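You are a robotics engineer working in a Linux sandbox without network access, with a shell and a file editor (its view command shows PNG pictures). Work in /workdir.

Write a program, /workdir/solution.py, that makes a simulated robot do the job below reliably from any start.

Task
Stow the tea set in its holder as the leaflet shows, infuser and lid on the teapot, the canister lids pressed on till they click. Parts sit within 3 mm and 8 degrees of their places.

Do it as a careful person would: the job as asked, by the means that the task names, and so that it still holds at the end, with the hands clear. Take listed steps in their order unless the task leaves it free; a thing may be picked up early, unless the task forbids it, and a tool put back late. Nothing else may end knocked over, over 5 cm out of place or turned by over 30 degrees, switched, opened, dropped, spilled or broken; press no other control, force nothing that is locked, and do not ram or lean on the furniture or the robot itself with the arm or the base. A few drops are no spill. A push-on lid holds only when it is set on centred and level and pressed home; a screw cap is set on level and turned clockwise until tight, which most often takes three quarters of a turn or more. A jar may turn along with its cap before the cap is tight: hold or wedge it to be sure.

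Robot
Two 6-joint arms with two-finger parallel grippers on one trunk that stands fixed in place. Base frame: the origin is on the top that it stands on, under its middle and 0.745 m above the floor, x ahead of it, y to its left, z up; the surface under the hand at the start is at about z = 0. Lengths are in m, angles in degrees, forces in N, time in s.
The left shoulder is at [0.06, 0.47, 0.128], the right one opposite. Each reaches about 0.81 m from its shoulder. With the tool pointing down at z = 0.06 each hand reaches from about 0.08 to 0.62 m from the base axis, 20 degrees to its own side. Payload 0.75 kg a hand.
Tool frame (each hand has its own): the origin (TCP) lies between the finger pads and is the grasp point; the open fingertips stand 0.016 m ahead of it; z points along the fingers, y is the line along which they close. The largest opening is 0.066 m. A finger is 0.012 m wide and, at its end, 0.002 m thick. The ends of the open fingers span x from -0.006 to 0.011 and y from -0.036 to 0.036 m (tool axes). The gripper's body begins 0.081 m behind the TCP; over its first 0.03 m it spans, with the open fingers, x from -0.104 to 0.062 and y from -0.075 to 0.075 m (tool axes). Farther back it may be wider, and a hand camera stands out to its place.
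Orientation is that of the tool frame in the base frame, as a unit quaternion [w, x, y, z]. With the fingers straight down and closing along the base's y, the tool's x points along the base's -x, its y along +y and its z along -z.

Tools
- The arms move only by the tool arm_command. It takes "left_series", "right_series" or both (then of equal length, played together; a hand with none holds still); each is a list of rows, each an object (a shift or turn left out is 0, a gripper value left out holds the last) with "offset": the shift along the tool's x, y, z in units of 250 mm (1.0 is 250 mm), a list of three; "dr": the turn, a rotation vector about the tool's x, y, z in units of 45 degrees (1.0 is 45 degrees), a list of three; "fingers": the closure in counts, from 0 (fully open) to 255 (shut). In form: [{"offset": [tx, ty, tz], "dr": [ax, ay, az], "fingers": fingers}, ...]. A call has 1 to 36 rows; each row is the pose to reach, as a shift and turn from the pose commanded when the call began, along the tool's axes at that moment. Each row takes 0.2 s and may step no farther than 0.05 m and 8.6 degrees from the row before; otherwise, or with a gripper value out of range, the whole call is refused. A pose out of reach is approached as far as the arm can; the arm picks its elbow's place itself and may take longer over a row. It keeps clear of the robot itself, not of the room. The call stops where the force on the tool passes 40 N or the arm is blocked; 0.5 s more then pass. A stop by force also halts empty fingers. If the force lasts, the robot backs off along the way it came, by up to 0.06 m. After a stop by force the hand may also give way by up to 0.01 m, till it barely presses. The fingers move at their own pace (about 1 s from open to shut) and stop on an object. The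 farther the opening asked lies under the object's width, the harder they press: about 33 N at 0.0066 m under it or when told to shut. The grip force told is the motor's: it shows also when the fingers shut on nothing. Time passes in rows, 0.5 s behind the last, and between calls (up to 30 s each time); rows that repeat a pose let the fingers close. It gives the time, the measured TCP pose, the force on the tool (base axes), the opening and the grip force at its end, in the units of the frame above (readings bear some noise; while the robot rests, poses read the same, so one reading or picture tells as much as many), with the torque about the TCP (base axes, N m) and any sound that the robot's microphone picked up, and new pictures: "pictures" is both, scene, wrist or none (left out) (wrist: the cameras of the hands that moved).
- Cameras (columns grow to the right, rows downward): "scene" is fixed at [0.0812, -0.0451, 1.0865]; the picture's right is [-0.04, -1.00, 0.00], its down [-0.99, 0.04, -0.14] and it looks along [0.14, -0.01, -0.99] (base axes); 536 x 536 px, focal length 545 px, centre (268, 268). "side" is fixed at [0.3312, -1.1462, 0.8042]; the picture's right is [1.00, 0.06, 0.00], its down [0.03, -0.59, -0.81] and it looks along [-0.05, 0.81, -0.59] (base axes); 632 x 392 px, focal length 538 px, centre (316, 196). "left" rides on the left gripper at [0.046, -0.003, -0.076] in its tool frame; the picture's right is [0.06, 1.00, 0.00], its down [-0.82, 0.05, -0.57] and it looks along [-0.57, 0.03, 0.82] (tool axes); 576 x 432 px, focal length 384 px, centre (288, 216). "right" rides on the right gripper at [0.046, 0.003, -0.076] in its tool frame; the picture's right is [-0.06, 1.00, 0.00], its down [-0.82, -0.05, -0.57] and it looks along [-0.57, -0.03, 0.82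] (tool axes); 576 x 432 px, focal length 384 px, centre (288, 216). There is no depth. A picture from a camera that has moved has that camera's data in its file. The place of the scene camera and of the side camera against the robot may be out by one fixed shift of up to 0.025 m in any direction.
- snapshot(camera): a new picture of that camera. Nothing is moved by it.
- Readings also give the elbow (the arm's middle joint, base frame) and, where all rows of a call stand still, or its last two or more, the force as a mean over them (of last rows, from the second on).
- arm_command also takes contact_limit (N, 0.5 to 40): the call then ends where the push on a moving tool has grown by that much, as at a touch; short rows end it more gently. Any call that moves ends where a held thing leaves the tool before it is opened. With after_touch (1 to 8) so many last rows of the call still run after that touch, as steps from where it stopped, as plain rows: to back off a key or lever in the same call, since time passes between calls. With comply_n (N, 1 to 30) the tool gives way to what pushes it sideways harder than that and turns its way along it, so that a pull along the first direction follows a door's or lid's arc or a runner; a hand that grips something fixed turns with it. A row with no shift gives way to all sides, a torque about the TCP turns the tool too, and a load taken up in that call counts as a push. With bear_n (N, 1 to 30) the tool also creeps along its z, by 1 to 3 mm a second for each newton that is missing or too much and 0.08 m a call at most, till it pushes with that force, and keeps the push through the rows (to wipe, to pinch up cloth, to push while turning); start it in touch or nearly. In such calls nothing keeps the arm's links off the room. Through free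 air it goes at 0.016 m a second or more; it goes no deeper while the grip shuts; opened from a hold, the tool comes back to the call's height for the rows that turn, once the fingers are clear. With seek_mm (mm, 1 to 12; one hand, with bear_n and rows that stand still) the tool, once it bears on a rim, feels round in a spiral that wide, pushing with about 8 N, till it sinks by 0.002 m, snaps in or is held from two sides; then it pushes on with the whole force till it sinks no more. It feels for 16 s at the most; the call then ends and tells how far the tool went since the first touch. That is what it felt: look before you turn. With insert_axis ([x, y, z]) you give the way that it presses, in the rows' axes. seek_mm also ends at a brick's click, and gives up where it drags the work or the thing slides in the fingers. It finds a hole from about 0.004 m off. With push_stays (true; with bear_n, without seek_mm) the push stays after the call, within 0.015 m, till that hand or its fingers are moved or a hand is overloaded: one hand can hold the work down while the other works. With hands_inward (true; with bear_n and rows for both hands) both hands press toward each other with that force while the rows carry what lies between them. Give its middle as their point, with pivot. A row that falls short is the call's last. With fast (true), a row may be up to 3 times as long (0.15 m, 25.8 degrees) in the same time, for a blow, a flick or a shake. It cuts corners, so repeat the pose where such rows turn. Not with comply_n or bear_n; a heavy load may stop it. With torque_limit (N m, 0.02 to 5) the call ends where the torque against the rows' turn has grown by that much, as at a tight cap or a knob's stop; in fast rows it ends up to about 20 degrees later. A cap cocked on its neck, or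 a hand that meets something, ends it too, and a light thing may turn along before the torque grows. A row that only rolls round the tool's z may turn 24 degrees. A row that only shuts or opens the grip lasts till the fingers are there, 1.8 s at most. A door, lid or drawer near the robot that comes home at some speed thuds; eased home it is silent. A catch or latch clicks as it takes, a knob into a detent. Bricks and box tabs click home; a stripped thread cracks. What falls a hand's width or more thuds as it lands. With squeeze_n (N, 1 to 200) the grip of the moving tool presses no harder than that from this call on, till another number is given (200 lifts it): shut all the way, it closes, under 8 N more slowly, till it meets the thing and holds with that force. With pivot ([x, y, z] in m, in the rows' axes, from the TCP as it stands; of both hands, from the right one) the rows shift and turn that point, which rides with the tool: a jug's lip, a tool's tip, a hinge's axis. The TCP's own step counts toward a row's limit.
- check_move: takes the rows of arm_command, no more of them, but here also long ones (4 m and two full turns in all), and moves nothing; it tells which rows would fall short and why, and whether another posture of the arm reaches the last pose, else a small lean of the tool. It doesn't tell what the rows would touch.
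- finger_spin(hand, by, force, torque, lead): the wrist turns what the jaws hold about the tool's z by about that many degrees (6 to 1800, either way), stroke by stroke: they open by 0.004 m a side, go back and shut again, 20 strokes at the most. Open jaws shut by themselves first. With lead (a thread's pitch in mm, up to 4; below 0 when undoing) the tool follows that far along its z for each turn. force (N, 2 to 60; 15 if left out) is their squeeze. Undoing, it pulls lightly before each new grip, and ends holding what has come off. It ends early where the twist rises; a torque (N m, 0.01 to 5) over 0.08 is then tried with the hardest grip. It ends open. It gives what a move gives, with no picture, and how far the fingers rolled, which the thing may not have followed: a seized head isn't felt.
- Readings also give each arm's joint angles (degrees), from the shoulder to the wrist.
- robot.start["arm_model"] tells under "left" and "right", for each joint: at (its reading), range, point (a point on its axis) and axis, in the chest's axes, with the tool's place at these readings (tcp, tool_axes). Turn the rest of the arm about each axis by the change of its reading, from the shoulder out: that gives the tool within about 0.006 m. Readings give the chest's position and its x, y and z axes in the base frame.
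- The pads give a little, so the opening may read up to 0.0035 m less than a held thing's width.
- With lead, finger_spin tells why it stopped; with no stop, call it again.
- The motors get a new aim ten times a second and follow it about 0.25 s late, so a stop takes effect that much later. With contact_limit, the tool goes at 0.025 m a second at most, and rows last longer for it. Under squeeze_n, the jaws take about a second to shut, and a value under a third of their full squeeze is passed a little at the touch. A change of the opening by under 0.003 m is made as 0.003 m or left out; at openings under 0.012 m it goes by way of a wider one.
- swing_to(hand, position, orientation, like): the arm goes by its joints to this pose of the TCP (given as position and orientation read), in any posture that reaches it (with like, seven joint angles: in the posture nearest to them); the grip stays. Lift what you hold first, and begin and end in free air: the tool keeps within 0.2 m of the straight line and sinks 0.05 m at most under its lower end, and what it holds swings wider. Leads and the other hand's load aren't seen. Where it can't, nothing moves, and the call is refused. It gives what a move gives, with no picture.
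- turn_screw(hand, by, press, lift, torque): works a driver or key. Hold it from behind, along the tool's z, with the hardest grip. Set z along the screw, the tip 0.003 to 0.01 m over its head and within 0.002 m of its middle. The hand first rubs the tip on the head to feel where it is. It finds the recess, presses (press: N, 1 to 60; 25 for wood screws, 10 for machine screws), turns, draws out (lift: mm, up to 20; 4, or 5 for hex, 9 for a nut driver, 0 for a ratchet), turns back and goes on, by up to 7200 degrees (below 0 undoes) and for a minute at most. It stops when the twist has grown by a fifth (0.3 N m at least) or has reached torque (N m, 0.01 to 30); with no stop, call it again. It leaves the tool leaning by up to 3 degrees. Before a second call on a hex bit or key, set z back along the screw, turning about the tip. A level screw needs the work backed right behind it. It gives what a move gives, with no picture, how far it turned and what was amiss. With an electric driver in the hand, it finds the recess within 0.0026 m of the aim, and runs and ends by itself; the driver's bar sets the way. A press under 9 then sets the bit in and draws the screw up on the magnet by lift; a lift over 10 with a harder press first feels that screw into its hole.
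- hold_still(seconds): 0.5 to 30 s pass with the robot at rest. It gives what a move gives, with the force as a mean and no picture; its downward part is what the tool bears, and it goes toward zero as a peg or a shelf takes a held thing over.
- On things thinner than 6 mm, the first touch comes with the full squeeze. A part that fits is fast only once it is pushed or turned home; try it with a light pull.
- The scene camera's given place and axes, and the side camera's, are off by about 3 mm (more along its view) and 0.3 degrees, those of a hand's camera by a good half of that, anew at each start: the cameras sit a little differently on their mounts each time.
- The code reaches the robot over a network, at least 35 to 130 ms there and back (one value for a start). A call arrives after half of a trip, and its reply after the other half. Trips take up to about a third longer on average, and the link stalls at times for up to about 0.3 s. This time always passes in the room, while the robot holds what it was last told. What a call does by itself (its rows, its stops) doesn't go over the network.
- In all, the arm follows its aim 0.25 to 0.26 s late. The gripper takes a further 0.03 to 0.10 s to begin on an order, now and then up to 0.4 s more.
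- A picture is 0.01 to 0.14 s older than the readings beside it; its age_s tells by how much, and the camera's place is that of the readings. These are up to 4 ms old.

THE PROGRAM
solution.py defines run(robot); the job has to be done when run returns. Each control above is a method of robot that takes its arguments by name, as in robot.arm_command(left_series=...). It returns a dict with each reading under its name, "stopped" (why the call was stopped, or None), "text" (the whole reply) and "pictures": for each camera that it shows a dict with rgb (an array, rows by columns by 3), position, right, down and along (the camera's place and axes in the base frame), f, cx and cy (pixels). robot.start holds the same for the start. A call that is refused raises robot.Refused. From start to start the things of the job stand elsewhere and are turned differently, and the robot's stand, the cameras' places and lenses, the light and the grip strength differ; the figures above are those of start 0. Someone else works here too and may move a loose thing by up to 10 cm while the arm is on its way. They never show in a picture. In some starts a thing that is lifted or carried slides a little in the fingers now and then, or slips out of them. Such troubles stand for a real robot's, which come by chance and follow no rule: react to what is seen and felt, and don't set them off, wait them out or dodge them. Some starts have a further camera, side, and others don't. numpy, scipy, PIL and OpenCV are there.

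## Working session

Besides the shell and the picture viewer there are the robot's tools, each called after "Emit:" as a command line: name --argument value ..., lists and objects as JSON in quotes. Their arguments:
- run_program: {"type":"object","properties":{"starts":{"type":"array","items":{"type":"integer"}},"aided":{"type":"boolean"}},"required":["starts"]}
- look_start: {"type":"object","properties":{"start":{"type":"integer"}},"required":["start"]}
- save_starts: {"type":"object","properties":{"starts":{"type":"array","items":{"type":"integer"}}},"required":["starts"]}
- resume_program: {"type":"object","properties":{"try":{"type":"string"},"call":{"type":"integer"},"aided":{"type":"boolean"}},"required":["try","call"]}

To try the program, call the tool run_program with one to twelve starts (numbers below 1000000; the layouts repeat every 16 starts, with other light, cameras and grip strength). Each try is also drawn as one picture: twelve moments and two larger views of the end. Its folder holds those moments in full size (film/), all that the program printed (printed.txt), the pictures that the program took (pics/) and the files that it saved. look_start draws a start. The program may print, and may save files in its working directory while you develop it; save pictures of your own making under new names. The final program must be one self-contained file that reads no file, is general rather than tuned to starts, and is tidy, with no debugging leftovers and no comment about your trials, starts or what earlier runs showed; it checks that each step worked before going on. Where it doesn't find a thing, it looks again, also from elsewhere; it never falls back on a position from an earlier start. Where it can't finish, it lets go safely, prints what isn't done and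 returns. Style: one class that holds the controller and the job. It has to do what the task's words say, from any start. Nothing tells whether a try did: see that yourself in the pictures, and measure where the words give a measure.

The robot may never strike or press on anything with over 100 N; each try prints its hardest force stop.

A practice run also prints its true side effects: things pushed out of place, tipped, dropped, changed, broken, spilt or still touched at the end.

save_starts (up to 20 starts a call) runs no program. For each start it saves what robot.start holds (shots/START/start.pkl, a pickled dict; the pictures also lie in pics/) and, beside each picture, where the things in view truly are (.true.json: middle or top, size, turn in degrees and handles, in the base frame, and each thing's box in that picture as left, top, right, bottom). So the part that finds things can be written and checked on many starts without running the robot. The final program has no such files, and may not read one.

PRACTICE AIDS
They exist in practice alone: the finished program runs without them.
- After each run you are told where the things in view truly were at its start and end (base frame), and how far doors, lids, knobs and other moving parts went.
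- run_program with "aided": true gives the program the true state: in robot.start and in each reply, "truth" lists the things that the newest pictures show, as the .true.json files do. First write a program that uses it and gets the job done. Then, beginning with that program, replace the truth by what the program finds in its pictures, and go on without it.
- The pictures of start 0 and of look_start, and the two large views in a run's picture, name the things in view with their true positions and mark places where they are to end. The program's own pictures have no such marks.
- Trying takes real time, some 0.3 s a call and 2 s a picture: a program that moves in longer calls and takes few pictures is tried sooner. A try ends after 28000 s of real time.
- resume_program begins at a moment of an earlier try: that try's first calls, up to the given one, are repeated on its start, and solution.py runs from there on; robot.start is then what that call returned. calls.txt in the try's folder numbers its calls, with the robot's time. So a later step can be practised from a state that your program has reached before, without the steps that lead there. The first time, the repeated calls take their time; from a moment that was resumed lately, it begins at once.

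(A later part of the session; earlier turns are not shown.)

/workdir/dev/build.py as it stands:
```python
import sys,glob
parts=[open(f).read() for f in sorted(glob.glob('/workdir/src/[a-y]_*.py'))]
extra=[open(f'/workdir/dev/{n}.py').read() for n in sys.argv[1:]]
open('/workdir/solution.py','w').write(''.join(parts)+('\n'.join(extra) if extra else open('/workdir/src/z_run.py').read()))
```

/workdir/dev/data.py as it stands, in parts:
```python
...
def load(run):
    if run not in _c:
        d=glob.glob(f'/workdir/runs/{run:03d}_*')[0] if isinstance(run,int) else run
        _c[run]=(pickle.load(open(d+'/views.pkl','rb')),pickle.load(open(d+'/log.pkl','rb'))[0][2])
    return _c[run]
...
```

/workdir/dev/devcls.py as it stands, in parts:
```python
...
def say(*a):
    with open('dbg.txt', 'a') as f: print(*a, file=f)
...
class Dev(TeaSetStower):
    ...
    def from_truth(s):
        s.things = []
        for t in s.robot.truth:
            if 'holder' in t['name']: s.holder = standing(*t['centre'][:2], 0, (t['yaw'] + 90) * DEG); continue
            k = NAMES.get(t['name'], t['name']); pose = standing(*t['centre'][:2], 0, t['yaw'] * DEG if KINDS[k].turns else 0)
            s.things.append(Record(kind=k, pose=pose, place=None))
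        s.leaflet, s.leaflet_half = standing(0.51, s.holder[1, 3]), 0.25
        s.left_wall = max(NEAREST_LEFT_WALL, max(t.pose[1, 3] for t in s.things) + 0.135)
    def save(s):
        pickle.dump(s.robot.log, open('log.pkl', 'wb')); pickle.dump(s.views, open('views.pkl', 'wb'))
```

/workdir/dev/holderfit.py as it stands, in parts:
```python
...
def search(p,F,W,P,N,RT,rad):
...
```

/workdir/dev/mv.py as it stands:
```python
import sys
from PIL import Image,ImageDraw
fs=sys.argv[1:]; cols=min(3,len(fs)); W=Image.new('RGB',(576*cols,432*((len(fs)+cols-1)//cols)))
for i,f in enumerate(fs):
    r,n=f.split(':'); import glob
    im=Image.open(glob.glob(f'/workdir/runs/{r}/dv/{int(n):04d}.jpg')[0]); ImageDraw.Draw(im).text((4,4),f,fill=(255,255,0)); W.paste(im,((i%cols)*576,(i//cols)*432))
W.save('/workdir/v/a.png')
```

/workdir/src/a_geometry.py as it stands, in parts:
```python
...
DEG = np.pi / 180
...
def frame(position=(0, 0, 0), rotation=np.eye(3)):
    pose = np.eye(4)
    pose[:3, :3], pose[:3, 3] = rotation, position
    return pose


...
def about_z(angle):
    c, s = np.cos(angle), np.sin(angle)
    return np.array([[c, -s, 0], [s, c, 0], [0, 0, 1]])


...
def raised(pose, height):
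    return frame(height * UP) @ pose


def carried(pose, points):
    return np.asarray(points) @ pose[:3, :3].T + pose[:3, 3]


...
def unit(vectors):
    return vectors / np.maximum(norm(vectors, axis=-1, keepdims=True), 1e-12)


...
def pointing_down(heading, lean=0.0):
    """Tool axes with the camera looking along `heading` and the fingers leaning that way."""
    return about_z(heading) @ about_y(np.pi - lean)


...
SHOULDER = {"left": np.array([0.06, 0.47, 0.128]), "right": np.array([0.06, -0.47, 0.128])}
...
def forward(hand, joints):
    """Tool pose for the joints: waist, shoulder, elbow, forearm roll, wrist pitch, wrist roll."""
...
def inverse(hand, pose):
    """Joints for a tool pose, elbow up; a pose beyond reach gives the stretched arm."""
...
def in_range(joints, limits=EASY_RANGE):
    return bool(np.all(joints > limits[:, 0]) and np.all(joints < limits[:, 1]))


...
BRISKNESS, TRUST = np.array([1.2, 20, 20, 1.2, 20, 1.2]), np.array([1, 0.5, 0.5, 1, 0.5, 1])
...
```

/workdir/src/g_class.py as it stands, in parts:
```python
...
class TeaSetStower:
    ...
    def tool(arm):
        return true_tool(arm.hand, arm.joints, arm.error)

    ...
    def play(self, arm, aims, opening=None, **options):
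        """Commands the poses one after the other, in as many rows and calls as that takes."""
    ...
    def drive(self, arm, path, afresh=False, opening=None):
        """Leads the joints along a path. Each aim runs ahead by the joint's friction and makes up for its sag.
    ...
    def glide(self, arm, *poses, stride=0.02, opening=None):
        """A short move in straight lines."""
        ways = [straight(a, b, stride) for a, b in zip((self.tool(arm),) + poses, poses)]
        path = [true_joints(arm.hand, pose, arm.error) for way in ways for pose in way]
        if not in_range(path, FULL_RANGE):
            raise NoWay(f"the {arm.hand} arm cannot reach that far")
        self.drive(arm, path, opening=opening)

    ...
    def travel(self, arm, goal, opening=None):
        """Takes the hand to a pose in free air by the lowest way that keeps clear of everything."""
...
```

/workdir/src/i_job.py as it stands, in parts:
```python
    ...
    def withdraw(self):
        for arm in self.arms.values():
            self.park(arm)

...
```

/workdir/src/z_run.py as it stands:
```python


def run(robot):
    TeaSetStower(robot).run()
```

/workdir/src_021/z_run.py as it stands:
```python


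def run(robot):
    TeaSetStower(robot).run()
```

```bash
cd /workdir; cat dev/slides.py; python dev/slides.py 022; python dev/slides.py 021; python dev/slides.py 020
```

```text
import pickle,glob,sys,numpy as np
from scipy.spatial.transform import Rotation
np.set_printoptions(precision=1,suppress=True,linewidth=200)
for pat in sys.argv[1:]:
  for f in sorted(glob.glob(f'/workdir/runs/{pat}*/log.pkl')):
    L=pickle.load(open(f,'rb')); out=[]
    for h in('left','right'):
        prev=None
        for n,(name,kw,r) in enumerate(L):
            if h+'_position' not in r or not r.get('truth'): continue
            if r[h+'_grip_force']<15 or r[h+'_grip_width']<0.004: 
                if prev and 'left the tool' in str(r.get('stopped')): out.append((n,h,prev[0],'SLIP'))
                prev=None; continue
            q=r[h+'_orientation']; R=Rotation.from_quat([*q[1:],q[0]]).as_matrix(); p=np.array(r[h+'_position'])
            t=min(r['truth'],key=lambda t:np.linalg.norm(t['centre']-p)); rel=(t['centre']-p)@R*1e3
            if np.linalg.norm(rel)>60: prev=None; continue
            if prev and prev[0]==t['name'] and (np.linalg.norm(rel-prev[1])>(6 if len(kw.get(h+'_series',[]))>12 else 3.5) or abs(t['tilt']-prev[2])>4): out.append((n,h,t['name'],'rows',len(kw.get(h+'_series',[])),rel-prev[1],'tilt',prev[2],t['tilt'],'w %.1f %.1f'%(prev[3]*1e3,r[h+'_grip_width']*1e3)))
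            prev=(t['name'],rel,t['tilt'],r[h+'_grip_width'])
    print(f.split('/')[3]); [print('   ',*o) for o in sorted(out,key=lambda o:o[0])]
022_start15
    239 left black tea canister rows 8 [ 4.8 -0.5 -6. ] tilt 0 0 w 44.5 44.5
    240 left black tea canister rows 6 [ 1.2  0.7 -5.3] tilt 0 0 w 44.5 44.5
    268 right gold tea canister rows 6 [-3.2  0.4 -7.4] tilt 0 0 w 44.5 44.5
    321 left aroma cup rows 12 [ 2.2  3.2 -0.2] tilt 1 1 w 31.0 31.0
    481 left pair of tea tongs rows 36 [7.  6.9 1.9] tilt 0 0 w 18.5 18.5
022_start16
    166 right tea pitcher rows 21 [ 0.3 -7.3 -4. ] tilt 0 0 w 45.8 45.8
    276 left black tea canister rows 8 [  0.1   1.1 -12.5] tilt 0 1 w 44.0 44.0
    300 right gold tea canister rows 2 [-0.4 -5.7 -1.4] tilt 0 0 w 44.0 44.0
    306 right gold tea canister rows 8 [-0.5  0.1 -6.5] tilt 0 0 w 44.0 44.0
    307 right gold tea canister rows 6 [-0.  -0.3 -6.2] tilt 0 1 w 44.0 44.0
    333 left aroma cup rows 7 [-1.2  0.9 -1.9] tilt 1 7 w 31.1 31.1
    417 left tasting cup rows 20 [5.6 4.9 0.3] tilt 1 0 w 47.0 47.0
    465 right tasting cup rows 12 [ 3.2 -3.8 -1.6] tilt 0 0 w 46.8 46.8
    572 left tasting cup rows 3 [-3.7 -4.1 -0. ] tilt 0 0 w 9.0 8.9
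    578 left tasting cup rows 8 [-0.1 -0.9 -6.7] tilt 0 0 w 8.9 9.1
022_start17
    113 left clay teapot rows 19 [ 7.6 -0.5  0.2] tilt 1 0 w 56.9 56.9
    202 right tea pitcher rows 25 [4.5 4.3 4.6] tilt 0 3 w 46.1 46.1
    212 right tea pitcher rows 7 [ 0.6 -0.4 -0.6] tilt 1 8 w 46.1 46.1
    215 right tea pitcher rows 3 [ 0.2 -0.9 -0.2] tilt 9 3 w 46.1 46.1
    272 left black tea canister rows 6 [ 2.   0.4 21.1] tilt 0 0 w 41.8 37.4
    277 left black tea canister rows 14 [-0.4  4.  -2.4] tilt 1 19 w 37.4 37.4
    280 left black tea canister rows 6 [ 2.8 -0.5 -2.6] tilt 19 22 w 37.4 37.4
    299 left black tea canister rows 17 [ 6.3 -7.6  5.2] tilt 0 0 w 41.8 41.8
    356 left black tea canister rows 6 [ 0.4  0.2 -3.7] tilt 0 0 w 44.6 44.6
    357 left black tea canister rows 6 [ 0.2 -0.4 -3.6] tilt 0 0 w 44.6 44.6
    385 right gold tea canister rows 8 [ 1.5 -0.7 -6.1] tilt 0 0 w 44.3 44.3
    386 right gold tea canister rows 6 [-0.2  0.1 -5.7] tilt 0 1 w 44.3 44.3
    405 left aroma cup rows 18 [-2.1  5.5  1.6] tilt 0 0 w 30.6 30.6
    426 left aroma cup rows 28 [-1.4  6.3  1.4] tilt 0 1 w 30.6 30.6
    537 left tasting cup rows 17 [-8.1 -2.3  0.8] tilt 0 0 w 47.2 47.2
    610 right pair of tea tongs SLIP
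    737 left pair of tea tongs rows 17 [4.  8.4 5.3] tilt 91 90 w 14.8 14.8
022_start18
    209 right black tea canister rows 27 [-1.7  1.2  7.5] tilt 0 0 w 41.8 41.8
    346 left black tea canister rows 8 [-1.8  1.7 -8. ] tilt 0 0 w 44.6 44.6
    347 left black tea canister rows 6 [-0.1 -0.4 -4.8] tilt 0 1 w 44.6 44.6
    374 right gold tea canister rows 8 [ 1.8  0.3 -4.1] tilt 0 0 w 44.6 44.6
    375 right gold tea canister rows 6 [-0.2 -0.7 -5. ] tilt 0 0 w 44.6 44.3
    377 right gold tea canister rows 6 [-2.   0.9 13.6] tilt 0 0 w 44.3 44.3
    379 right gold tea canister rows 7 [ 9.3 -0.4 -7.4] tilt 0 0 w 44.3 44.3
    384 right gold tea canister rows 8 [ 3.1 -0.9 -1.9] tilt 0 0 w 44.3 44.3
    386 right gold tea canister rows 6 [ 1.   0.1 -4.1] tilt 0 0 w 44.3 44.3
    387 right gold tea canister rows 6 [ 2.2 -0.7 13.8] tilt 0 0 w 44.3 44.3
    390 right gold tea canister rows 7 [  6.6   3.6 -10.5] tilt 0 0 w 44.3 44.3
    396 right gold tea canister rows 8 [ 3.7  2.6 -3.5] tilt 0 0 w 44.3 44.3
    398 right gold tea canister rows 3 [ 4.8  0.7 12. ] tilt 0 0 w 44.3 44.3
    401 right gold tea canister rows 3 [-2.7 -0.4 -6.7] tilt 0 0 w 44.3 44.3
    405 right gold tea canister rows 8 [-0.3  0.8 -5.3] tilt 0 0 w 44.3 44.3
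    407 right gold tea canister rows 6 [-2.6  0.9 -4. ] tilt 0 3 w 44.3 44.3
    525 left tasting cup SLIP
    829 left tasting cup rows 20 [-7.  -3.6 -1.6] tilt 1 0 w 46.8 46.4
022_start19
    259 left black tea canister rows 8 [ 0.1  0.4 -8.5] tilt 0 0 w 44.3 44.3
    260 left black tea canister rows 6 [ 0.4  0.1 -4.9] tilt 0 0 w 44.3 44.3
    284 right gold tea canister rows 6 [-0.5 -0.4 -5.1] tilt 0 0 w 44.0 44.0
    303 left aroma cup rows 15 [ 5.  -3.8  0.9] tilt 1 0 w 31.1 31.1
    389 left tasting cup rows 16 [-7.  -1.5  0.2] tilt 0 0 w 46.8 46.8
    485 left pair of tea tongs rows 27 [ 7.3 14.9  3.1] tilt 0 0 w 9.8 9.8
022_start26
    158 right tea pitcher rows 24 [12.3 -2.5  2.3] tilt 0 0 w 47.3 47.3
    255 right gold tea canister rows 8 [ -1.4  -0.6 -10.2] tilt 0 0 w 44.2 44.2
    256 right gold tea canister rows 6 [ 0.7 -0.  -4.1] tilt 0 0 w 44.2 44.2
    418 right tasting cup rows 7 [-1.9  0.3 -0.8] tilt 1 10 w 46.5 46.2
    433 right tasting cup rows 17 [-1.4 10.2 -0.6] tilt 0 0 w 47.0 47.0
022_start27
    180 right tea pitcher rows 36 [ 3.5 13.2 -2.3] tilt 0 0 w 46.0 46.0
    264 left black tea canister rows 8 [-1.2 -0.5 -6.6] tilt 0 0 w 44.4 44.4
    265 left black tea canister rows 6 [-1.9  0.2 -6.6] tilt 0 1 w 44.4 44.4
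    287 right gold tea canister rows 8 [ -4.1  -0.1 -10.6] tilt 0 0 w 44.6 44.6
    288 right gold tea canister rows 6 [-0.6 -0.3 -5.3] tilt 0 0 w 44.6 44.6
    443 left tasting cup rows 15 [-3.2 -5.1  0.4] tilt 0 0 w 46.2 46.2
    519 left pair of tea tongs rows 35 [ -9.9 -11.7  -2.9] tilt 1 0 w 18.9 18.9
022_start28
    140 left teapot lid rows 14 [-1.2 -8.   1.5] tilt 1 1 w 12.4 12.4
    165 right tea pitcher rows 19 [-2.   7.1 -0.1] tilt 0 0 w 47.4 47.4
    220 left black tea canister rows 32 [ 5.5 -7.2  1.1] tilt 1 0 w 41.6 41.6
    292 left black tea canister rows 6 [ 0.2 -0.9 -5.3] tilt 0 0 w 44.6 44.6
    356 left aroma cup rows 17 [-4.1 -9.   1. ] tilt 0 0 w 30.4 30.4
    449 left tasting cup rows 28 [-7.8 -2.9  4. ] tilt 0 1 w 45.8 45.8
021_start10
    135 right tea pitcher rows 24 [13.2 -2.7  0.6] tilt 0 0 w 47.4 47.4
    212 left black tea canister rows 8 [-0.3  0.2 -9.4] tilt 0 0 w 44.0 44.0
    213 left black tea canister rows 6 [ 0.  -0.2 -6.5] tilt 0 0 w 44.0 44.0
    234 right gold tea canister rows 11 [ -0.4   0.9 -11.6] tilt 0 0 w 44.3 44.3
    235 right gold tea canister rows 6 [ 0.4 -0.1 -4.8] tilt 0 0 w 44.3 44.3
    449 right tasting cup rows 17 [-5.1  7.4 -0.7] tilt 0 0 w 46.8 46.8
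021_start11
    267 right tea pitcher rows 36 [ 2.3 14.  -2. ] tilt 0 0 w 45.7 45.7
    345 left black tea canister rows 6 [-1.8 -1.1 -4.6] tilt 0 0 w 44.4 44.4
    367 right gold tea canister rows 8 [-1.6 -0.5 -6. ] tilt 0 0 w 44.5 44.5
    368 right gold tea canister rows 6 [-0.5 -0.2 -6.4] tilt 0 0 w 44.5 44.5
    567 left pair of tea tongs rows 29 [10.  10.7  2. ] tilt 0 0 w 9.7 9.7
021_start12
    146 left teapot lid rows 14 [-1.6 -7.7  1.3] tilt 0 0 w 12.6 12.6
    170 right tea pitcher rows 19 [-2.5  6.9 -0.2] tilt 1 1 w 47.3 47.6
021_start14
    122 right tea pitcher rows 33 [-13.2   3.7  -4.2] tilt 0 0 w 47.4 47.4
    206 left black tea canister rows 2 [ 0.2  3.2 -1.5] tilt 0 0 w 44.1 44.1
    208 left black tea canister rows 8 [ 1.8 -2.2 -5. ] tilt 0 0 w 44.1 44.1
    209 left black tea canister rows 6 [-0.8 -0.2 -7. ] tilt 0 0 w 44.1 44.1
    229 right gold tea canister rows 11 [ -2.9  -1.3 -10.5] tilt 0 0 w 44.1 44.1
    230 right gold tea canister rows 6 [-0.2 -0.8 -5.8] tilt 0 1 w 44.1 44.1
    390 right tasting cup rows 15 [-0.4 -7.6 -0.7] tilt 0 0 w 46.5 46.5
021_start6
    129 right tea pitcher rows 32 [  0.2 -13.2   1.2] tilt 1 0 w 46.2 46.2
    148 right black tea canister rows 27 [ 3.7 -5.6  0.1] tilt 0 0 w 42.0 42.0
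    232 left black tea canister rows 8 [ 4.   0.  -1.7] tilt 0 0 w 44.6 44.6
    233 left black tea canister rows 6 [ 0.5 -1.2 -4.2] tilt 0 0 w 44.6 44.6
    234 left black tea canister rows 6 [-2.5  0.2 -5. ] tilt 0 1 w 44.6 44.5
    256 right gold tea canister rows 2 [-0.5  3.3 -1.6] tilt 0 0 w 44.5 44.5
    257 right gold tea canister rows 8 [ 1.  -0.1 -6.7] tilt 0 0 w 44.5 44.5
    258 right gold tea canister rows 6 [-1.8  0.8 -3.9] tilt 0 1 w 44.5 44.5
    267 right gold tea canister rows 6 [-0.5  1.1 -7. ] tilt 0 3 w 44.5 44.3
    290 left aroma cup rows 12 [-3.8 -3.1 -1.5] tilt 1 1 w 30.8 30.2
    331 right aroma cup rows 12 [-4.2  1.   0.9] tilt 0 0 w 31.4 31.4
    412 right tasting cup rows 13 [-6.7  1.   0.4] tilt 0 0 w 46.7 46.7
    434 right tasting cup rows 17 [-10.2   0.6   0.2] tilt 0 0 w 46.7 46.7
021_start7
    86 left clay teapot rows 25 [-8.8 -1.8  2.5] tilt 0 1 w 59.1 59.1
    194 left black tea canister rows 26 [-1.4 -5.1 -4. ] tilt 0 0 w 41.6 41.6
    244 left black tea canister rows 6 [-1.1 -1.3 -7.2] tilt 0 2 w 44.6 44.6
    267 right gold tea canister rows 2 [-1.4  3.2 -1.8] tilt 0 0 w 44.6 44.6
    269 right gold tea canister rows 8 [ 3.5 -2.1 -0.5] tilt 0 0 w 44.6 44.6
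    275 right gold tea canister rows 8 [-4.9  0.7 -5.1] tilt 0 0 w 44.6 44.6
    276 right gold tea canister rows 6 [-0.5 -0.3 -3.5] tilt 0 1 w 44.6 44.6
    322 left aroma cup rows 12 [-4.1 -3.9  0.5] tilt 0 0 w 31.4 31.4
    414 left tasting cup rows 13 [-3.4 -6.6  0.3] tilt 1 1 w 46.9 46.9
    478 left pair of tea tongs rows 34 [-14.4 -15.9  -3.2] tilt 0 1 w 18.8 18.8
021_start8
    82 left clay teapot rows 12 [ 4.7 -2.3  1.8] tilt 0 0 w 59.2 59.2
    104 left tea infuser rows 18 [17.6  8.6  2.1] tilt 0 0 w 38.7 38.7
    171 left black tea canister rows 27 [-4.6 -7.1 -2.3] tilt 1 0 w 41.5 41.5
    182 left black tea canister rows 7 [ 0.5 -0.5 -2.3] tilt 0 5 w 41.5 41.5
    248 right black tea canister rows 2 [-2.9  4.  -2. ] tilt 0 0 w 44.6 44.6
    253 right black tea canister rows 6 [-3.8 -1.4 -6.5] tilt 0 2 w 44.6 44.6
    279 right gold tea canister rows 8 [ 1.3 -0.3 -4.3] tilt 0 0 w 44.6 44.6
    280 right gold tea canister rows 6 [ 0.1 -0.4 -5.6] tilt 0 0 w 44.6 44.6
    297 left aroma cup rows 11 [-4.1 -0.   2.7] tilt 0 0 w 30.7 30.7
    317 left aroma cup rows 20 [-10.   -6.2   0.2] tilt 1 0 w 31.0 31.0
    406 left tasting cup rows 13 [-6.9 -2.4  0.2] tilt 0 0 w 46.2 46.2
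    433 right tasting cup rows 6 [-1.4 -0.7 -0.2] tilt 1 8 w 46.2 45.9
    490 left pair of tea tongs rows 18 [-3.2  9.2 -0.1] tilt 0 0 w 9.6 9.6
021_start9
    131 right tea pitcher rows 18 [ 8.7 -7.7 -0.4] tilt 1 0 w 45.9 45.9
    151 right black tea canister rows 20 [-0.4 -2.8 -6.5] tilt 0 0 w 41.6 41.6
    233 left black tea canister rows 8 [-1.7  1.1 -8.7] tilt 0 0 w 44.3 44.3
    234 left black tea canister rows 6 [ 0.7  0.5 -6.2] tilt 0 0 w 44.3 44.3
    256 right gold tea canister rows 8 [ 2.2 -0.5 -9.7] tilt 0 0 w 44.6 44.6
    257 right gold tea canister rows 6 [ 1.  -1.2 -3.3] tilt 0 0 w 44.6 44.6
    333 right aroma cup rows 12 [ 3.2  1.8 -3.6] tilt 0 0 w 31.1 31.1
    395 right tasting cup rows 12 [ 5.7 -1.5  0.9] tilt 0 0 w 45.9 45.9
    421 right tasting cup rows 12 [ 5.3 -2.4  0.3] tilt 0 0 w 46.6 46.6
    441 right pair of tea tongs rows 10 [3.3 1.4 2.5] tilt 0 1 w 18.5 18.5
020_start0
    151 right tea pitcher rows 22 [ 1.4 -6.5 -3.8] tilt 0 0 w 47.3 46.9
    176 right black tea canister rows 28 [ 0.3  3.4 -6.3] tilt 0 0 w 41.4 41.4
    259 left black tea canister rows 2 [-1.   1.5 -3.7] tilt 0 0 w 44.1 44.1
    260 left black tea canister rows 8 [ 1.1  0.6 -5.7] tilt 0 0 w 44.1 44.1
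    261 left black tea canister rows 6 [-0.5 -0.6 -7.1] tilt 0 0 w 44.1 44.1
    285 right gold tea canister rows 8 [ 2.1 -1.1 -5. ] tilt 0 0 w 44.1 44.1
    286 right gold tea canister rows 6 [-0.7 -0.7 -7.4] tilt 0 0 w 44.1 44.1
    391 left tasting cup rows 20 [ 5.   4.2 -0.4] tilt 1 1 w 46.7 46.0
    439 right tasting cup rows 12 [ 4.1 -2.9 -2.5] tilt 0 0 w 46.5 46.5
    479 left pair of tea tongs rows 20 [-0.5 -3.   1.2] tilt 0 11 w 14.1 14.1
    481 left pair of tea tongs rows 6 [0.2 0.5 0.6] tilt 11 2 w 14.1 14.1
020_start1
    117 left clay teapot rows 19 [ 7.4 -1.1  1. ] tilt 1 0 w 57.1 57.1
    175 right tea pitcher rows 25 [ 5.2 -4.2  0.4] tilt 0 0 w 45.8 45.8
    338 left black tea canister rows 11 [-0.5 -1.5  3.9] tilt 0 0 w 44.3 44.3
    339 left black tea canister rows 6 [ 0.5  0.5 -6.5] tilt 0 0 w 44.3 44.3
    363 right gold tea canister rows 8 [ 2.7 -0.6 -7.2] tilt 0 0 w 44.2 44.2
    364 right gold tea canister rows 6 [ 0.1  0.2 -5.9] tilt 0 1 w 44.2 44.2
    382 left aroma cup rows 18 [-2.1  6.5  1.6] tilt 0 0 w 30.4 30.4
    485 left tasting cup rows 17 [-7.9 -2.2  1.3] tilt 1 0 w 46.9 46.9
    547 left pair of tea tongs rows 36 [-14.7 -10.6  -0.3] tilt 1 0 w 14.2 14.2
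    617 left pair of tea tongs rows 20 [ 5.7 -1.8  1.2] tilt 0 1 w 13.4 13.6
    695 left pair of tea tongs rows 16 [-6.4  1.5 -1. ] tilt 2 2 w 13.8 13.9
    856 left pair of tea tongs rows 16 [-6.1  2.5 -1.3] tilt 2 2 w 13.6 13.6
    874 left pair of tea tongs rows 17 [ 6.3 -2.   0.8] tilt 0 0 w 13.8 13.8
    911 left pair of tea tongs rows 16 [-5.6  1.9 -1. ] tilt 2 2 w 13.8 13.8
    963 left pair of tea tongs rows 16 [-5.7  2.2 -1. ] tilt 1 2 w 13.8 13.8
    979 left pair of tea tongs rows 17 [ 6.2 -2.1  0.5] tilt 1 0 w 13.8 13.8
    1012 left pair of tea tongs rows 22 [-5.7 -2.3 -2.3] tilt 0 2 w 13.8 13.8
020_start2
    175 right black tea canister rows 27 [-2.1  0.5  6.6] tilt 0 0 w 41.5 41.5
    264 left black tea canister rows 8 [-0.4  0.5 -7.1] tilt 0 0 w 44.5 44.5
    265 left black tea canister rows 6 [-0.5 -0.  -5.2] tilt 0 0 w 44.5 44.5
    322 right aroma cup rows 36 [-5.   3.8 -0.2] tilt 1 0 w 30.9 30.9
    362 left tasting cup rows 15 [-2.8 -2.2 -4.9] tilt 1 2 w 46.1 45.2
    904 left pair of tea tongs rows 22 [-6.  -1.  -1.4] tilt 2 3 w 13.9 13.8
020_start3
    270 left black tea canister rows 8 [ 0.8 -0.  -5.5] tilt 0 0 w 44.2 44.2
    271 left black tea canister rows 6 [ 0.2 -1.  -7.1] tilt 0 0 w 44.2 44.2
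    292 right gold tea canister rows 8 [-0.1 -0.3 -9.3] tilt 0 0 w 44.2 44.2
    293 right gold tea canister rows 6 [ 0.1  0.1 -4.1] tilt 0 0 w 44.2 44.2
    390 left tasting cup rows 16 [-7.4 -1.  -0.4] tilt 0 1 w 46.9 46.9
    474 left pair of tea tongs rows 27 [ 6.7 17.4  0.4] tilt 0 0 w 14.2 14.2
020_start4
    69 left clay teapot rows 16 [ 5.7 -2.5 -1.5] tilt 1 0 w 57.3 57.1
    88 left tea infuser rows 18 [3.3 6.4 1.4] tilt 0 0 w 39.9 39.9
    240 left black tea canister rows 8 [ 5.9  0.2 -0.4] tilt 0 0 w 44.7 44.7
    242 left black tea canister rows 6 [-2.9  0.5 -4.5] tilt 0 2 w 44.7 44.7
    245 left black tea canister rows 6 [-0.1  0.2 -5.9] tilt 1 0 w 44.7 44.5
    266 right gold tea canister rows 2 [ 0.   3.6 -0.1] tilt 0 0 w 44.5 44.5
    269 right gold tea canister rows 8 [ 5.  -0.  -5.2] tilt 0 0 w 44.5 44.5
    272 right gold tea canister rows 6 [-1.5  0.3 12.3] tilt 1 0 w 44.5 44.5
    274 right gold tea canister rows 3 [ 0.6 -1.9 -4.8] tilt 0 0 w 44.5 44.5
    279 right gold tea canister rows 8 [ 3.1 -0.1 -4.4] tilt 0 0 w 44.5 44.5
    280 right gold tea canister rows 6 [ 1.1  0.7 -3.9] tilt 0 0 w 44.5 44.5
    281 right gold tea canister rows 6 [-2.1  0.2 16.4] tilt 0 0 w 44.5 44.5
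    283 right gold tea canister rows 3 [ 3.6 -0.3 -2.6] tilt 0 0 w 44.5 44.5
    309 right gold tea canister rows 2 [ 0.   3.5 -0.4] tilt 0 0 w 44.5 44.5
    312 right gold tea canister rows 8 [ 4.3  1.2 -4. ] tilt 0 1 w 44.5 44.5
    315 right gold tea canister rows 6 [-2.2  0.5 14.6] tilt 1 0 w 44.5 44.5
    317 right gold tea canister rows 3 [ 0.9 -0.1 -7.1] tilt 0 0 w 44.5 44.5
    321 right gold tea canister rows 8 [ 2.3  1.1 -3. ] tilt 0 0 w 44.5 44.5
    330 right gold tea canister rows 8 [ 1.8  1.1 -4.8] tilt 0 0 w 44.5 44.5
    331 right gold tea canister rows 6 [-1.9 -0.9 -3.1] tilt 0 0 w 44.5 44.5
    332 right gold tea canister rows 6 [ 0.4 -0.9 -4.2] tilt 0 4 w 44.5 44.5
    349 left aroma cup rows 17 [-7.5  3.3 -0.3] tilt 0 0 w 30.8 30.8
    370 left aroma cup rows 15 [-7.9  3.  -0.5] tilt 0 0 w 31.3 31.3
    461 left tasting cup rows 17 [ 1.3 -6.2  3.1] tilt 1 0 w 45.9 45.9
020_start5
    83 left clay teapot rows 32 [-6.2  6.3 -7.8] tilt 0 1 w 59.0 59.0
    100 right clay teapot rows 28 [ 1.  11.3 -2.3] tilt 0 0 w 59.0 59.0
    119 left tea infuser rows 18 [ 6.5  4.  -1.7] tilt 0 0 w 39.6 39.6
    149 left teapot lid rows 15 [ 5.2  3.8 -1.9] tilt 0 0 w 12.3 12.3
    169 right tea pitcher rows 31 [11.7 -1.  -0.5] tilt 0 0 w 46.0 46.0
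    187 right black tea canister rows 36 [  6.3 -11.1  -5.4] tilt 0 0 w 41.6 41.6
    252 right black tea canister rows 8 [  5.9   0.3 -12.7] tilt 0 0 w 44.2 44.2
    275 right gold tea canister rows 8 [ 1.9  0.2 -7.9] tilt 0 0 w 44.2 44.2
    276 right gold tea canister rows 6 [ 1.5 -0.1 -5.9] tilt 0 2 w 44.2 44.2
    293 left aroma cup rows 11 [-2.1  3.7 -1.3] tilt 1 0 w 31.0 31.0
    443 right tasting cup rows 16 [ 2.6  6.4 -2. ] tilt 0 0 w 46.9 46.9
    467 right pair of tea tongs rows 22 [-12.2   2.5   1.1] tilt 0 1 w 14.1 14.1
```

```bash
cd /workdir; cat > dev/t31.py <<'E'
import re,glob,sys,numpy as np
np.set_printoptions(precision=2,suppress=True,linewidth=200)
rows=[]
for f in [g for p in sys.argv[1:] for g in sorted(glob.glob(f'/workdir/runs/{p}*/dbg.txt'))]:
    L=open(f).read().split('\n'); name=None; st=[]
    for l in L:
        m=re.search(r'PLAN ([a-z ]+)',l)
        if m: name=m.group(1).strip(); att=0
        if ' steer [' in l: st.append(np.array(l.split('[')[1].split(']')[0].split(),float)[:3])
        elif 'lowered to' in l and st:
            v=np.array(l.split('[')[1].split(']')[0].split(),float); lev=float(l.split('lowered to')[1].split()[0])
            rows.append((name,att,len(st),st[0][0],st[0][2]-lev-5,st[-1][0],st[-1][1],st[-1][2]-lev-5,v[0],v[1],v[2]-lev)); st=[]; att+=1
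        else: st=[]
import collections
for k in dict.fromkeys(r[0] for r in rows):
    A=np.array([r[1:] for r in rows if r[0]==k]); print('%-16s n %3d retries %2d rounds %.1f'%(k,len(A),(A[:,0]>0).sum(),A[:,1].mean()),'mean',A[:,2:].mean(0),'sd',A[:,2:].std(0))
E
python dev/t31.py 021 022
```

```text
teapot           n  16 retries  0 rounds 3.6 mean [-0.23  5.64 -0.78 -0.1   3.62  0.15  0.04  0.67] sd [0.75 1.96 1.49 0.27 2.71 0.85 0.46 2.19]
infuser          n  18 retries  2 rounds 3.0 mean [-0.19  5.31 -0.93 -0.03  3.91  0.32 -0.01  0.66] sd [0.88 2.31 1.21 0.32 3.16 1.2  0.65 2.76]
teapot lid       n  17 retries  0 rounds 3.0 mean [ 0.2   7.88  0.54  0.05  7.93 -0.58  0.2  -0.56] sd [0.54 0.63 0.86 0.28 0.91 1.03 0.43 1.05]
pitcher          n  21 retries  3 rounds 2.8 mean [-1.02  3.59 -1.51  0.12  1.51  0.32 -0.29  2.34] sd [1.05 3.67 1.45 0.31 4.03 0.81 0.96 3.13]
black canister   n  16 retries  1 rounds 2.6 mean [-0.26  5.74 -0.75  0.06  4.64  0.07 -0.14  0.92] sd [0.63 1.71 1.   0.31 1.91 0.58 0.58 1.11]
gold canister    n  15 retries  0 rounds 2.2 mean [-0.33  6.12 -0.86  0.02  4.57  0.34 -0.16  1.37] sd [0.86 1.55 1.16 0.28 1.98 0.59 0.43 1.86]
black lid        n  15 retries  0 rounds 2.9 mean [-0.38  5.74 -0.92  0.03  4.27  0.22 -0.09  1.83] sd [0.9  2.07 1.25 0.25 2.19 0.42 0.73 1.37]
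gold lid         n  20 retries  5 rounds 3.0 mean [-0.05  5.18 -0.56  0.02  3.56  0.34 -0.01  2.44] sd [0.93 2.78 1.42 0.29 3.34 1.05 0.55 1.99]
aroma cup        n  65 retries  5 rounds 3.1 mean [-0.4   5.91 -1.08  0.02  4.17  0.28 -0.03  0.87] sd [0.82 1.77 1.31 0.32 2.44 0.89 0.62 1.41]
tasting cup      n  61 retries  1 rounds 3.1 mean [-0.33  6.26 -1.08 -0.06  4.66  0.31  0.1   0.99] sd [0.92 1.78 1.37 0.33 2.45 0.78 0.71 1.39]
tongs            n  28 retries  8 rounds 3.3 mean [-0.43  6.64 -0.43 -0.15  6.12  0.58  0.13  2.38] sd [1.13 2.42 1.5  0.75 2.88 0.96 0.59 2.04]
```

```bash
cd /workdir; cat > dev/x_steer.py <<'E'

def run(robot):
    s = Dev(robot); s.from_truth(); s.calibrated = True
    rng = np.random.default_rng(1); out = []
    try:
        for arm in s.arms.values():
            s.withdraw()
            for k in range(8):
                p = carried(s.holder, (rng.uniform(-.1, .08), rng.uniform(-.11, .11), rng.uniform(0.1, 0.2)))
                b = np.arctan2(*(p - SHOULDER[arm.hand])[1::-1]); T = frame(p, pointing_down(b + rng.uniform(-.8, .8), 12 * DEG))
                if in_range(inverse(arm.hand, T)): s.travel(arm, T)
            n = 0
            while n < 8:
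                p = carried(s.holder, (rng.uniform(-.1, .08), rng.uniform(-.13, .13), 0.085))
                b = np.arctan2(*(p - SHOULDER[arm.hand])[1::-1]); T = frame(p, pointing_down(b + rng.uniform(-.8, .8), rng.choice([0, 0, 10, 18]) * DEG))
                if not in_range(inverse(arm.hand, raised(T, 0.03))) or inverse(arm.hand, T)[2] < 45 * DEG: continue
                n += 1
                away = frame(unit(rng.normal(size=3) * (1, 1, 0)) * 0.07 + (0, 0, rng.choice([0.018, 0.04]))) @ T
                if not in_range(inverse(arm.hand, away)): away = raised(T, 0.04)
                for variant in 'ABC':
                    s.travel(arm, away); s.travel(arm, raised(T, 0.018))
                    def m(): return (s.tool(arm) - T)[:3, 3] @ about_z(arm.joints[0]) * 1e3
                    rec = [m()]
                    s.glide(arm, raised(T, 0.007), stride=0.008); rec.append(m())
                    for r in (0.4, -0.3, 0.2):
                        TRUST[[1, 2, 4]] = 0.5 if variant == 'A' else 1
                        if variant == 'C' and r == 0.4:
                            keep = arm.side.copy(); aim = inverse(arm.hand, arm.aim); aim[[1, 2]] -= (arm.side * arm.friction)[[1, 2]] * 0.7
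                            arm.aim0 = arm.aim; arm.side[[1, 2]] *= 0.3; s.play(arm, [forward(arm.hand, aim)])
                        s.drive(arm, [arm.joints + r * DEG * np.eye(6)[3]]); rec.append(m())
                    TRUST[[1, 2, 4]] = 0.5 if variant == 'A' else 1
                    s.glide(arm, raised(s.tool(arm), -0.003), stride=0.006); rec.append(m())
                    s.glide(arm, raised(s.tool(arm), -0.007), stride=0.006); rec.append(m())
                    TRUST[[1, 2, 4]] = 0.5
                    rec = np.array(rec); out.append((variant, rec))
                    say(arm.hand, variant, 'r', rec[:, 0], 'z', rec[:, 2], 'y', rec[:, 1])
    except Exception: say(traceback.format_exc()); print(traceback.format_exc())
    pickle.dump(out, open('out.pkl', 'wb')); s.save()
E
python dev/build.py devcls x_steer
```

```text
(no output)
```

Emit:
run_program --starts '[17,18]' --aided true

```text
start 17: the program ran to its end; ended at 640 s after 418 calls; force stops 0; side effects: none; picture: runs/023_start17/film.png
truly, at the start (base frame, m): tea set holder middle [0.368, -0.017, 0.015], turned -93.0 degrees; tasting cup middle [0.047, 0.312, 0.018], turned 102.0 degrees; aroma cup middle [0.271, 0.514, 0.025], turned -118.0 degrees; tasting cup middle [0.312, 0.314, 0.018], turned -155.0 degrees; aroma cup middle [0.433, 0.436, 0.025], turned -19.0 degrees; tasting cup middle [0.266, -0.288, 0.018], turned -2.0 degrees; aroma cup middle [0.326, -0.38, 0.025], turned -59.0 degrees; tasting cup middle [0.335, -0.483, 0.018], turned 4.0 degrees; aroma cup middle [0.242, -0.225, 0.025], turned 89.0 degrees; clay teapot middle [0.426, 0.281, 0.023], turned -7.0 degrees; tea infuser middle [0.188, 0.254, 0.019], turned 23.0 degrees; teapot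 lid middle [0.108, 0.074, 0.013], turned 115.0 degrees; tea pitcher middle [0.15, -0.279, 0.03], turned 34.0 degrees; black tea canister middle [0.347, -0.275, 0.03], turned 8.0 degrees; gold tea canister middle [0.044, -0.286, 0.03], turned -121.0 degrees; pair of tea tongs middle [0.155, -0.062, 0.008], turned 83.0 degrees
truly, at the end (base frame, m): tea set holder middle [0.368, -0.017, 0.015], turned -93.0 degrees; tasting cup middle [0.047, 0.312, 0.018], turned 102.0 degrees; aroma cup middle [0.271, 0.514, 0.025], turned -118.0 degrees; tasting cup middle [0.312, 0.314, 0.018], turned -155.0 degrees; aroma cup middle [0.433, 0.436, 0.025], turned -19.0 degrees; tasting cup middle [0.266, -0.288, 0.018], turned -2.0 degrees; aroma cup middle [0.326, -0.38, 0.025], turned -59.0 degrees; tasting cup middle [0.335, -0.483, 0.018], turned 4.0 degrees; aroma cup middle [0.242, -0.225, 0.025], turned 89.0 degrees; clay teapot middle [0.426, 0.281, 0.023], turned -7.0 degrees; tea infuser middle [0.188, 0.254, 0.019], turned 23.0 degrees; teapot lid middle [0.108, 0.074, 0.013], turned 115.0 degrees; tea pitcher middle [0.15, -0.279, 0.03], turned 34.0 degrees; black tea canister middle [0.347, -0.275, 0.03], turned 8.0 degrees; gold tea canister middle [0.044, -0.286, 0.03], turned -121.0 degrees; pair of tea tongs middle [0.155, -0.062, 0.008], turned 83.0 degrees

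start 18: the program ran to its end; ended at 635 s after 420 calls; force stops 0; side effects: none; picture: runs/023_start18/film.png
truly, at the start (base frame, m): tea set holder middle [0.356, -0.001, 0.015], turned -89.0 degrees; tasting cup middle [0.146, 0.321, 0.018], turned -18.0 degrees; aroma cup middle [0.186, -0.063, 0.025], turned 170.0 degrees; tasting cup middle [0.113, -0.069, 0.018], turned -164.0 degrees; aroma cup middle [0.246, 0.402, 0.025], turned -147.0 degrees; tasting cup middle [0.032, -0.275, 0.018], turned 145.0 degrees; aroma cup middle [-0.013, -0.087, 0.025], turned -66.0 degrees; tasting cup middle [0.527, -0.327, 0.018], turned -51.0 degrees; aroma cup middle [0.236, -0.509, 0.025], turned 15.0 degrees; clay teapot middle [0.558, 0.293, 0.023], turned -5.0 degrees; tea infuser middle [0.19, 0.519, 0.019], turned -94.0 degrees; teapot lid middle [0.456, 0.231, 0.013], turned -123.0 degrees; tea pitcher middle [0.428, -0.229, 0.03], turned -94.0 degrees; black tea canister middle [0.414, -0.34, 0.03], turned 132.0 degrees; gold tea canister middle [0.27, -0.215, 0.03], turned -160.0 degrees; pair of tea tongs middle [0.056, 0.116, 0.008], turned -27.0 degrees
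truly, at the end (base frame, m): tea set holder middle [0.356, -0.001, 0.015], turned -89.0 degrees; tasting cup middle [0.146, 0.321, 0.018], turned -18.0 degrees; aroma cup middle [0.186, -0.063, 0.025], turned 170.0 degrees; tasting cup middle [0.113, -0.069, 0.018], turned -164.0 degrees; aroma cup middle [0.246, 0.402, 0.025], turned -147.0 degrees; tasting cup middle [0.032, -0.275, 0.018], turned 145.0 degrees; aroma cup middle [-0.013, -0.087, 0.025], turned -66.0 degrees; tasting cup middle [0.527, -0.327, 0.018], turned -51.0 degrees; aroma cup middle [0.236, -0.509, 0.025], turned 15.0 degrees; clay teapot middle [0.558, 0.293, 0.023], turned -5.0 degrees; tea infuser middle [0.19, 0.519, 0.019], turned -94.0 degrees; teapot lid middle [0.456, 0.231, 0.013], turned -123.0 degrees; tea pitcher middle [0.428, -0.229, 0.03], turned -94.0 degrees; black tea canister middle [0.414, -0.34, 0.03], turned 132.0 degrees; gold tea canister middle [0.27, -0.215, 0.03], turned -160.0 degrees; pair of tea tongs middle [0.056, 0.116, 0.008], turned -27.0 degrees
```

```bash
cd /workdir; cat > dev/t32.py <<'E'
import pickle,glob,sys,numpy as np
np.set_printoptions(precision=2,suppress=True,linewidth=200)
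for d in sorted(glob.glob(f'/workdir/runs/{sys.argv[1]}*')):
    O=pickle.load(open(d+'/out.pkl','rb')); print(d)
    for v in sorted(set(o[0] for o in O)):
        A=np.array([r for k,r in O if k==v]); D=np.diff(A,axis=1)
        print(v,'r',A[:,:2,0].mean(0),A[:,:2,0].std(0),'dr',D[:,1:,0].mean(0),D[:,1:,0].std(0))
        print(v,'z',A[:,:2,2].mean(0),A[:,:2,2].std(0),'dz',D[:,1:,2].mean(0),D[:,1:,2].std(0))
E
python dev/t32.py 023; head -12 runs/023_start18/dbg.txt | cut -c1-200
```

```text
/workdir/runs/023_start17
A r [ 0.01 -0.14] [0.86 0.56] dr [-0.45 -0.23 -0.23  0.39  0.43] [0.5  0.44 0.39 0.6  0.39]
A z [17.59  6.26] [0.88 1.45] dz [-1.58 -0.98 -0.69 -1.85 -6.02] [0.93 0.57 0.75 0.76 0.66]
B r [ 0.37 -0.14] [0.75 0.46] dr [-0.37 -0.38 -0.15  0.42  0.54] [0.3  0.53 0.47 0.73 0.7 ]
B z [17.46  6.35] [0.96 0.64] dz [-1.09 -0.67 -0.27 -1.84 -6.11] [0.73 0.75 0.24 1.27 1.21]
C r [-0.    0.04] [0.63 0.49] dr [-0.05 -0.28  0.21 -0.35  0.41] [0.81 0.62 0.53 0.69 0.52]
C z [17.61  6.64] [0.68 0.97] dz [-0.41 -0.26 -0.01 -3.29 -6.39] [0.64 0.48 0.36 0.91 1.01]
/workdir/runs/023_start18
A r [-0.15  0.12] [0.39 0.49] dr [-0.43 -0.21 -0.11  0.38  0.28] [0.61 0.26 0.36 0.35 0.44]
A z [17.33  6.74] [0.89 0.89] dz [-1.45 -0.74 -0.62 -1.88 -6.06] [0.88 0.58 0.48 0.52 0.81]
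B r [-0.17  0.12] [0.6  0.62] dr [-0.67 -0.04 -0.12  0.45  0.37] [0.62 0.28 0.51 0.54 0.62]
B z [17.24  6.74] [0.75 0.78] dz [-1.58 -0.37 -0.34 -1.45 -6.  ] [0.93 0.38 0.31 0.7  0.97]
C r [-0.17  0.02] [0.75 0.32] dr [ 0.36 -0.17 -0.12 -0.32  0.19] [0.58 0.71 0.55 0.8  0.65]
C z [17.04  7.05] [1.2  0.67] dz [-0.63  0.01 -0.04 -3.3  -6.33] [0.98 0.2  0.17 1.05 1.51]
left A r [-0.1  -0.44 -1.16 -1.23 -0.92 -0.27 -0.69] z [16.5  5.3  3.3  2.5  2.1  1.1 -5.4] y [ 0.48 -0.51  0.38 -1.42 -1.15 -1.12 -1.19]
left B r [-0.24 -0.58 -2.43 -2.48 -1.32 -0.68 -0.08] z [16.9  5.7  2.7  2.6  2.6  2.3 -4.1] y [ 0.46 -0.53 -0.18 -0.76 -0.86 -0.83 -1.02]
left C r [ 0.36 -0.24  0.12  0.12 -0.02 -0.11 -1.03] z [17.4  6.2  6.4  6.4  6.4  3.5 -4.9] y [ 0.76 -1.77 -1.78 -1.78 -1.8  -2.1  -2.18]
left A r [-0.54  0.01 -0.82 -0.93 -0.83 -0.74 -0.69] z [18.   5.7  3.5  3.4  2.2  0.4 -5.8] y [0.04 1.66 3.17 1.78 3.39 3.35 3.22]
left B r [-0.33  0.3  -0.47 -0.62 -0.84 -0.13 -0.94] z [17.1  7.1  5.6  5.6  5.4  3.4 -3.4] y [0.49 0.42 3.22 1.52 1.74 1.62 1.78]
left C r [-1.66  0.39  0.18  1.18  1.03  0.45  0.22] z [17.2  7.2  6.1  6.1  6.1  3.3 -3.7] y [0.02 0.37 1.8  1.33 2.17 1.67 2.11]
left A r [-0.2   0.32 -0.36 -0.38 -0.23  0.35  0.13] z [17.4  7.   5.6  5.4  3.9  1.9 -5.2] y [ 1.65 -2.28  0.13 -1.87 -0.85 -0.92 -0.87]
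left B r [ 0.27  0.26 -1.95 -2.03 -1.23 -0.89  0.19] z [16.5  6.8  4.   3.9  4.1  2.3 -1.9] y [ 0.28 -0.22  0.85  0.41  0.3   0.42  0.35]
left C r [-0.25 -0.04 -0.37 -0.15 -0.93  0.34  0.34] z [18.5  6.7  5.4  5.6  5.3  2.  -2.9] y [ 0.43 -2.25 -0.87 -1.41 -1.44 -0.28 -0.28]
left A r [-0.55  0.37  0.41  0.26 -0.02  0.76  1.32] z [17.7  6.7  6.   5.8  4.7  1.7 -4.1] y [0.09 0.04 1.81 2.09 2.22 2.17 2.32]
left B r [-0.36  1.05  0.11  0.48 -0.47  0.8   0.24] z [17.3  7.   4.2  4.1  3.3  3.3 -4.1] y [-1.61  1.33  2.65  1.59  3.34  3.23  3.5 ]
left C r [-0.7   0.59  1.33  1.51  1.25  0.13  1.18] z [19.   6.4  6.2  6.3  6.2  2.6 -4.2] y [ 0.51 -0.17  1.62 -0.08  1.69  1.52  1.75]
```

```bash
cd /workdir; for s in 0 3 4; do grep -A22 "PLAN tongs" runs/020_start$s/dbg.txt | grep -E "holder|lowered|SEATED" | head -7 | cut -c1-150; echo; done; grep -A22 "PLAN gold lid" runs/022_start26/dbg.txt | cut -c1-150 | head -20
```

```text
 480  840.7 holder sup 0.70 n 20 [ 0.32 -0.21  0.1  -0.02 -0.01  0.01]
 482  842.8 holder None
 484  847.0 lowered to 1.0 [ 0.31 -0.68  9.78  0.35  1.4   0.48] F [-0.3, 2.8, 15.9] w 14.1
 485  848.8 lowered to -2.0 [ 1.4  -0.47  9.44  0.59  0.83  0.49] F [-1.5, 5.4, 20.1] w 14.1
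 487  850.0 holder None
 489  851.6 holder None
 492  856.2 lowered to 1.0 [ 1.88  0.49  8.1   0.47  0.33 -0.39] F [-3.3, 2.3, 15.6] w 14.1

 475  784.8 holder sup 0.74 n 24 [ 0.04 -0.1   0.08 -0.   -0.    0.01]
 477  786.8 holder sup 0.68 n 30 [-0.03 -0.28  0.17 -0.03 -0.    0.01]
 482  792.8 lowered to 1.0 [ 1.44  1.45  6.08 -0.17  0.04  0.32] F [-0.7, 1.1, 11.4] w 14.2
 483  794.6 lowered to -2.0 [ 2.19  1.77  5.83  0.29 -0.79  0.3 ] F [-0.6, 2.0, 15.0] w 14.2
 485  795.8 holder None
 487  797.1 holder sup 0.70 n 34 [-0.02 -0.44  0.39 -0.02 -0.   -0.07]

 519  847.0 holder sup 0.79 n 23 [-0.51 -0.03  0.01 -0.01  0.01  0.02]
 521  849.1 holder sup 0.86 n 30 [-0.83  0.06  0.04  0.01  0.01 -0.05]
 524  853.6 lowered to 1.0 [ 0.48 -0.5   8.89 -0.31 -0.05  1.05] F [-1.1, 0.9, 13.3] w 13.9
 525  855.5 lowered to -2.0 [ 1.79 -0.18  5.71 -0.05 -0.44  1.08] F [-0.5, 2.2, 14.0] w 13.9
 527  856.8 holder sup 0.62 n 21 [-0.26  0.    0.01  0.    0.   -0.  ]
 529  858.4 holder sup 0.69 n 31 [-0.7  -0.27  0.17 -0.04  0.   -0.06]
 533  864.5 lowered to 1.0 [ 0.26 -0.17  6.85  0.31 -0.15 -0.17] F [0.1, 1.3, 11.2] w 13.9

 239  416.9 ===== PLAN gold lid [ 481.61 -213.5     0.37] right effort 0.1 lean 0  cpu 36
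 242  423.8 thing sup 0.82 n 106 [-1.32  0.08  0.25  0.03  0.1   0.  ] tilt 0.1
 245  426.7 thing sup 0.81 n 106 [-0.06  0.07  0.07  0.01  0.12  0.  ] tilt 0.2
 245  426.7 steer [0.08 0.74 0.87]
 248  431.5 gripped gold lid w 44.2 [ 0.8  -1.23  1.83 -0.02  0.62  0.24]
 251  437.5 thing sup 0.86 n 71 [ 0.07 -0.03  0.18 -0.07  0.45  0.  ] tilt 0.5
 251  437.5 holder sup 0.97 n 39 [ 0.28  0.24 -0.28 -0.03  0.    0.04]
 253  439.5 thing sup 0.82 n 71 [-0.   -0.02  0.01 -0.03 -0.    0.  ] tilt 0.1
 253  439.5 holder sup 0.95 n 39 [ 0.06  0.25 -0.05 -0.01  0.01 -0.02]
 253  439.5 steer [ 0.75  1.19 16.83]
 254  440.6 steer [ 1.03 -0.4  15.67]
 255  442.8 lowered to 5.0 [-0.15 -0.28  5.62 -0.33 -0.34  0.42] F [-0.4, 0.1, 0.1] w 44.2
 256  444.6 lowered to -2.0 [ 0.39 -0.22  1.51 -0.18 -0.27  0.42] F [-0.2, 0.0, 7.0] w 44.2
   # 257 arm_command heard: snap
 257  445.7 pressed 4 F [-1.7, -1.2, 12.1]
 263  453.2 holder sup 0.97 n 75 [0.28 0.08 0.03 0.03 0.03 0.01]
 263  453.2 thing sup 0.84 n 106 [ 0.22 -0.26 -0.32 -0.68  1.13 -0.  ] tilt 1.2
 263  453.2 SEATED gold lid [-0.13 -0.28  0.04 -1.08  0.53 15.56] tilt 1.2
 263  453.2 ===== PLAN aroma cup 0 [326.06 336.15   0.07] left effort 0.1 lean 0  cpu 38
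 266  459.9 thing sup 0.83 n 93 [ 0.49  0.27  0.33 -0.08 -0.05 -0.  ] tilt 0.1
```

```bash
cd /workdir; python dev/mv.py 020_start3:477 020_start4:521 020_start0:482 022_start26:253 022_start16:522 022_start16:529 2>&1 || python dev/mv.py 020_start3:477 020_start4:521 020_start0:482 022_start26:253 022_start16:520 022_start16:529
```

```text
Traceback (most recent call last):
  File "/workdir/dev/mv.py", line 6, in <module>
    im=Image.open(glob.glob(f'/workdir/runs/{r}/dv/{int(n):04d}.jpg')[0]); ImageDraw.Draw(im).text((4,4),f,fill=(255,255,0)); W.paste(im,((i%cols)*576,(i//cols)*432))
                  ~~~~~~~~~~~~~~~~~~~~~~~~~~~~~~~~~~~~~~~~~~~~~~~~~~~^^^
IndexError: list index out of range
```

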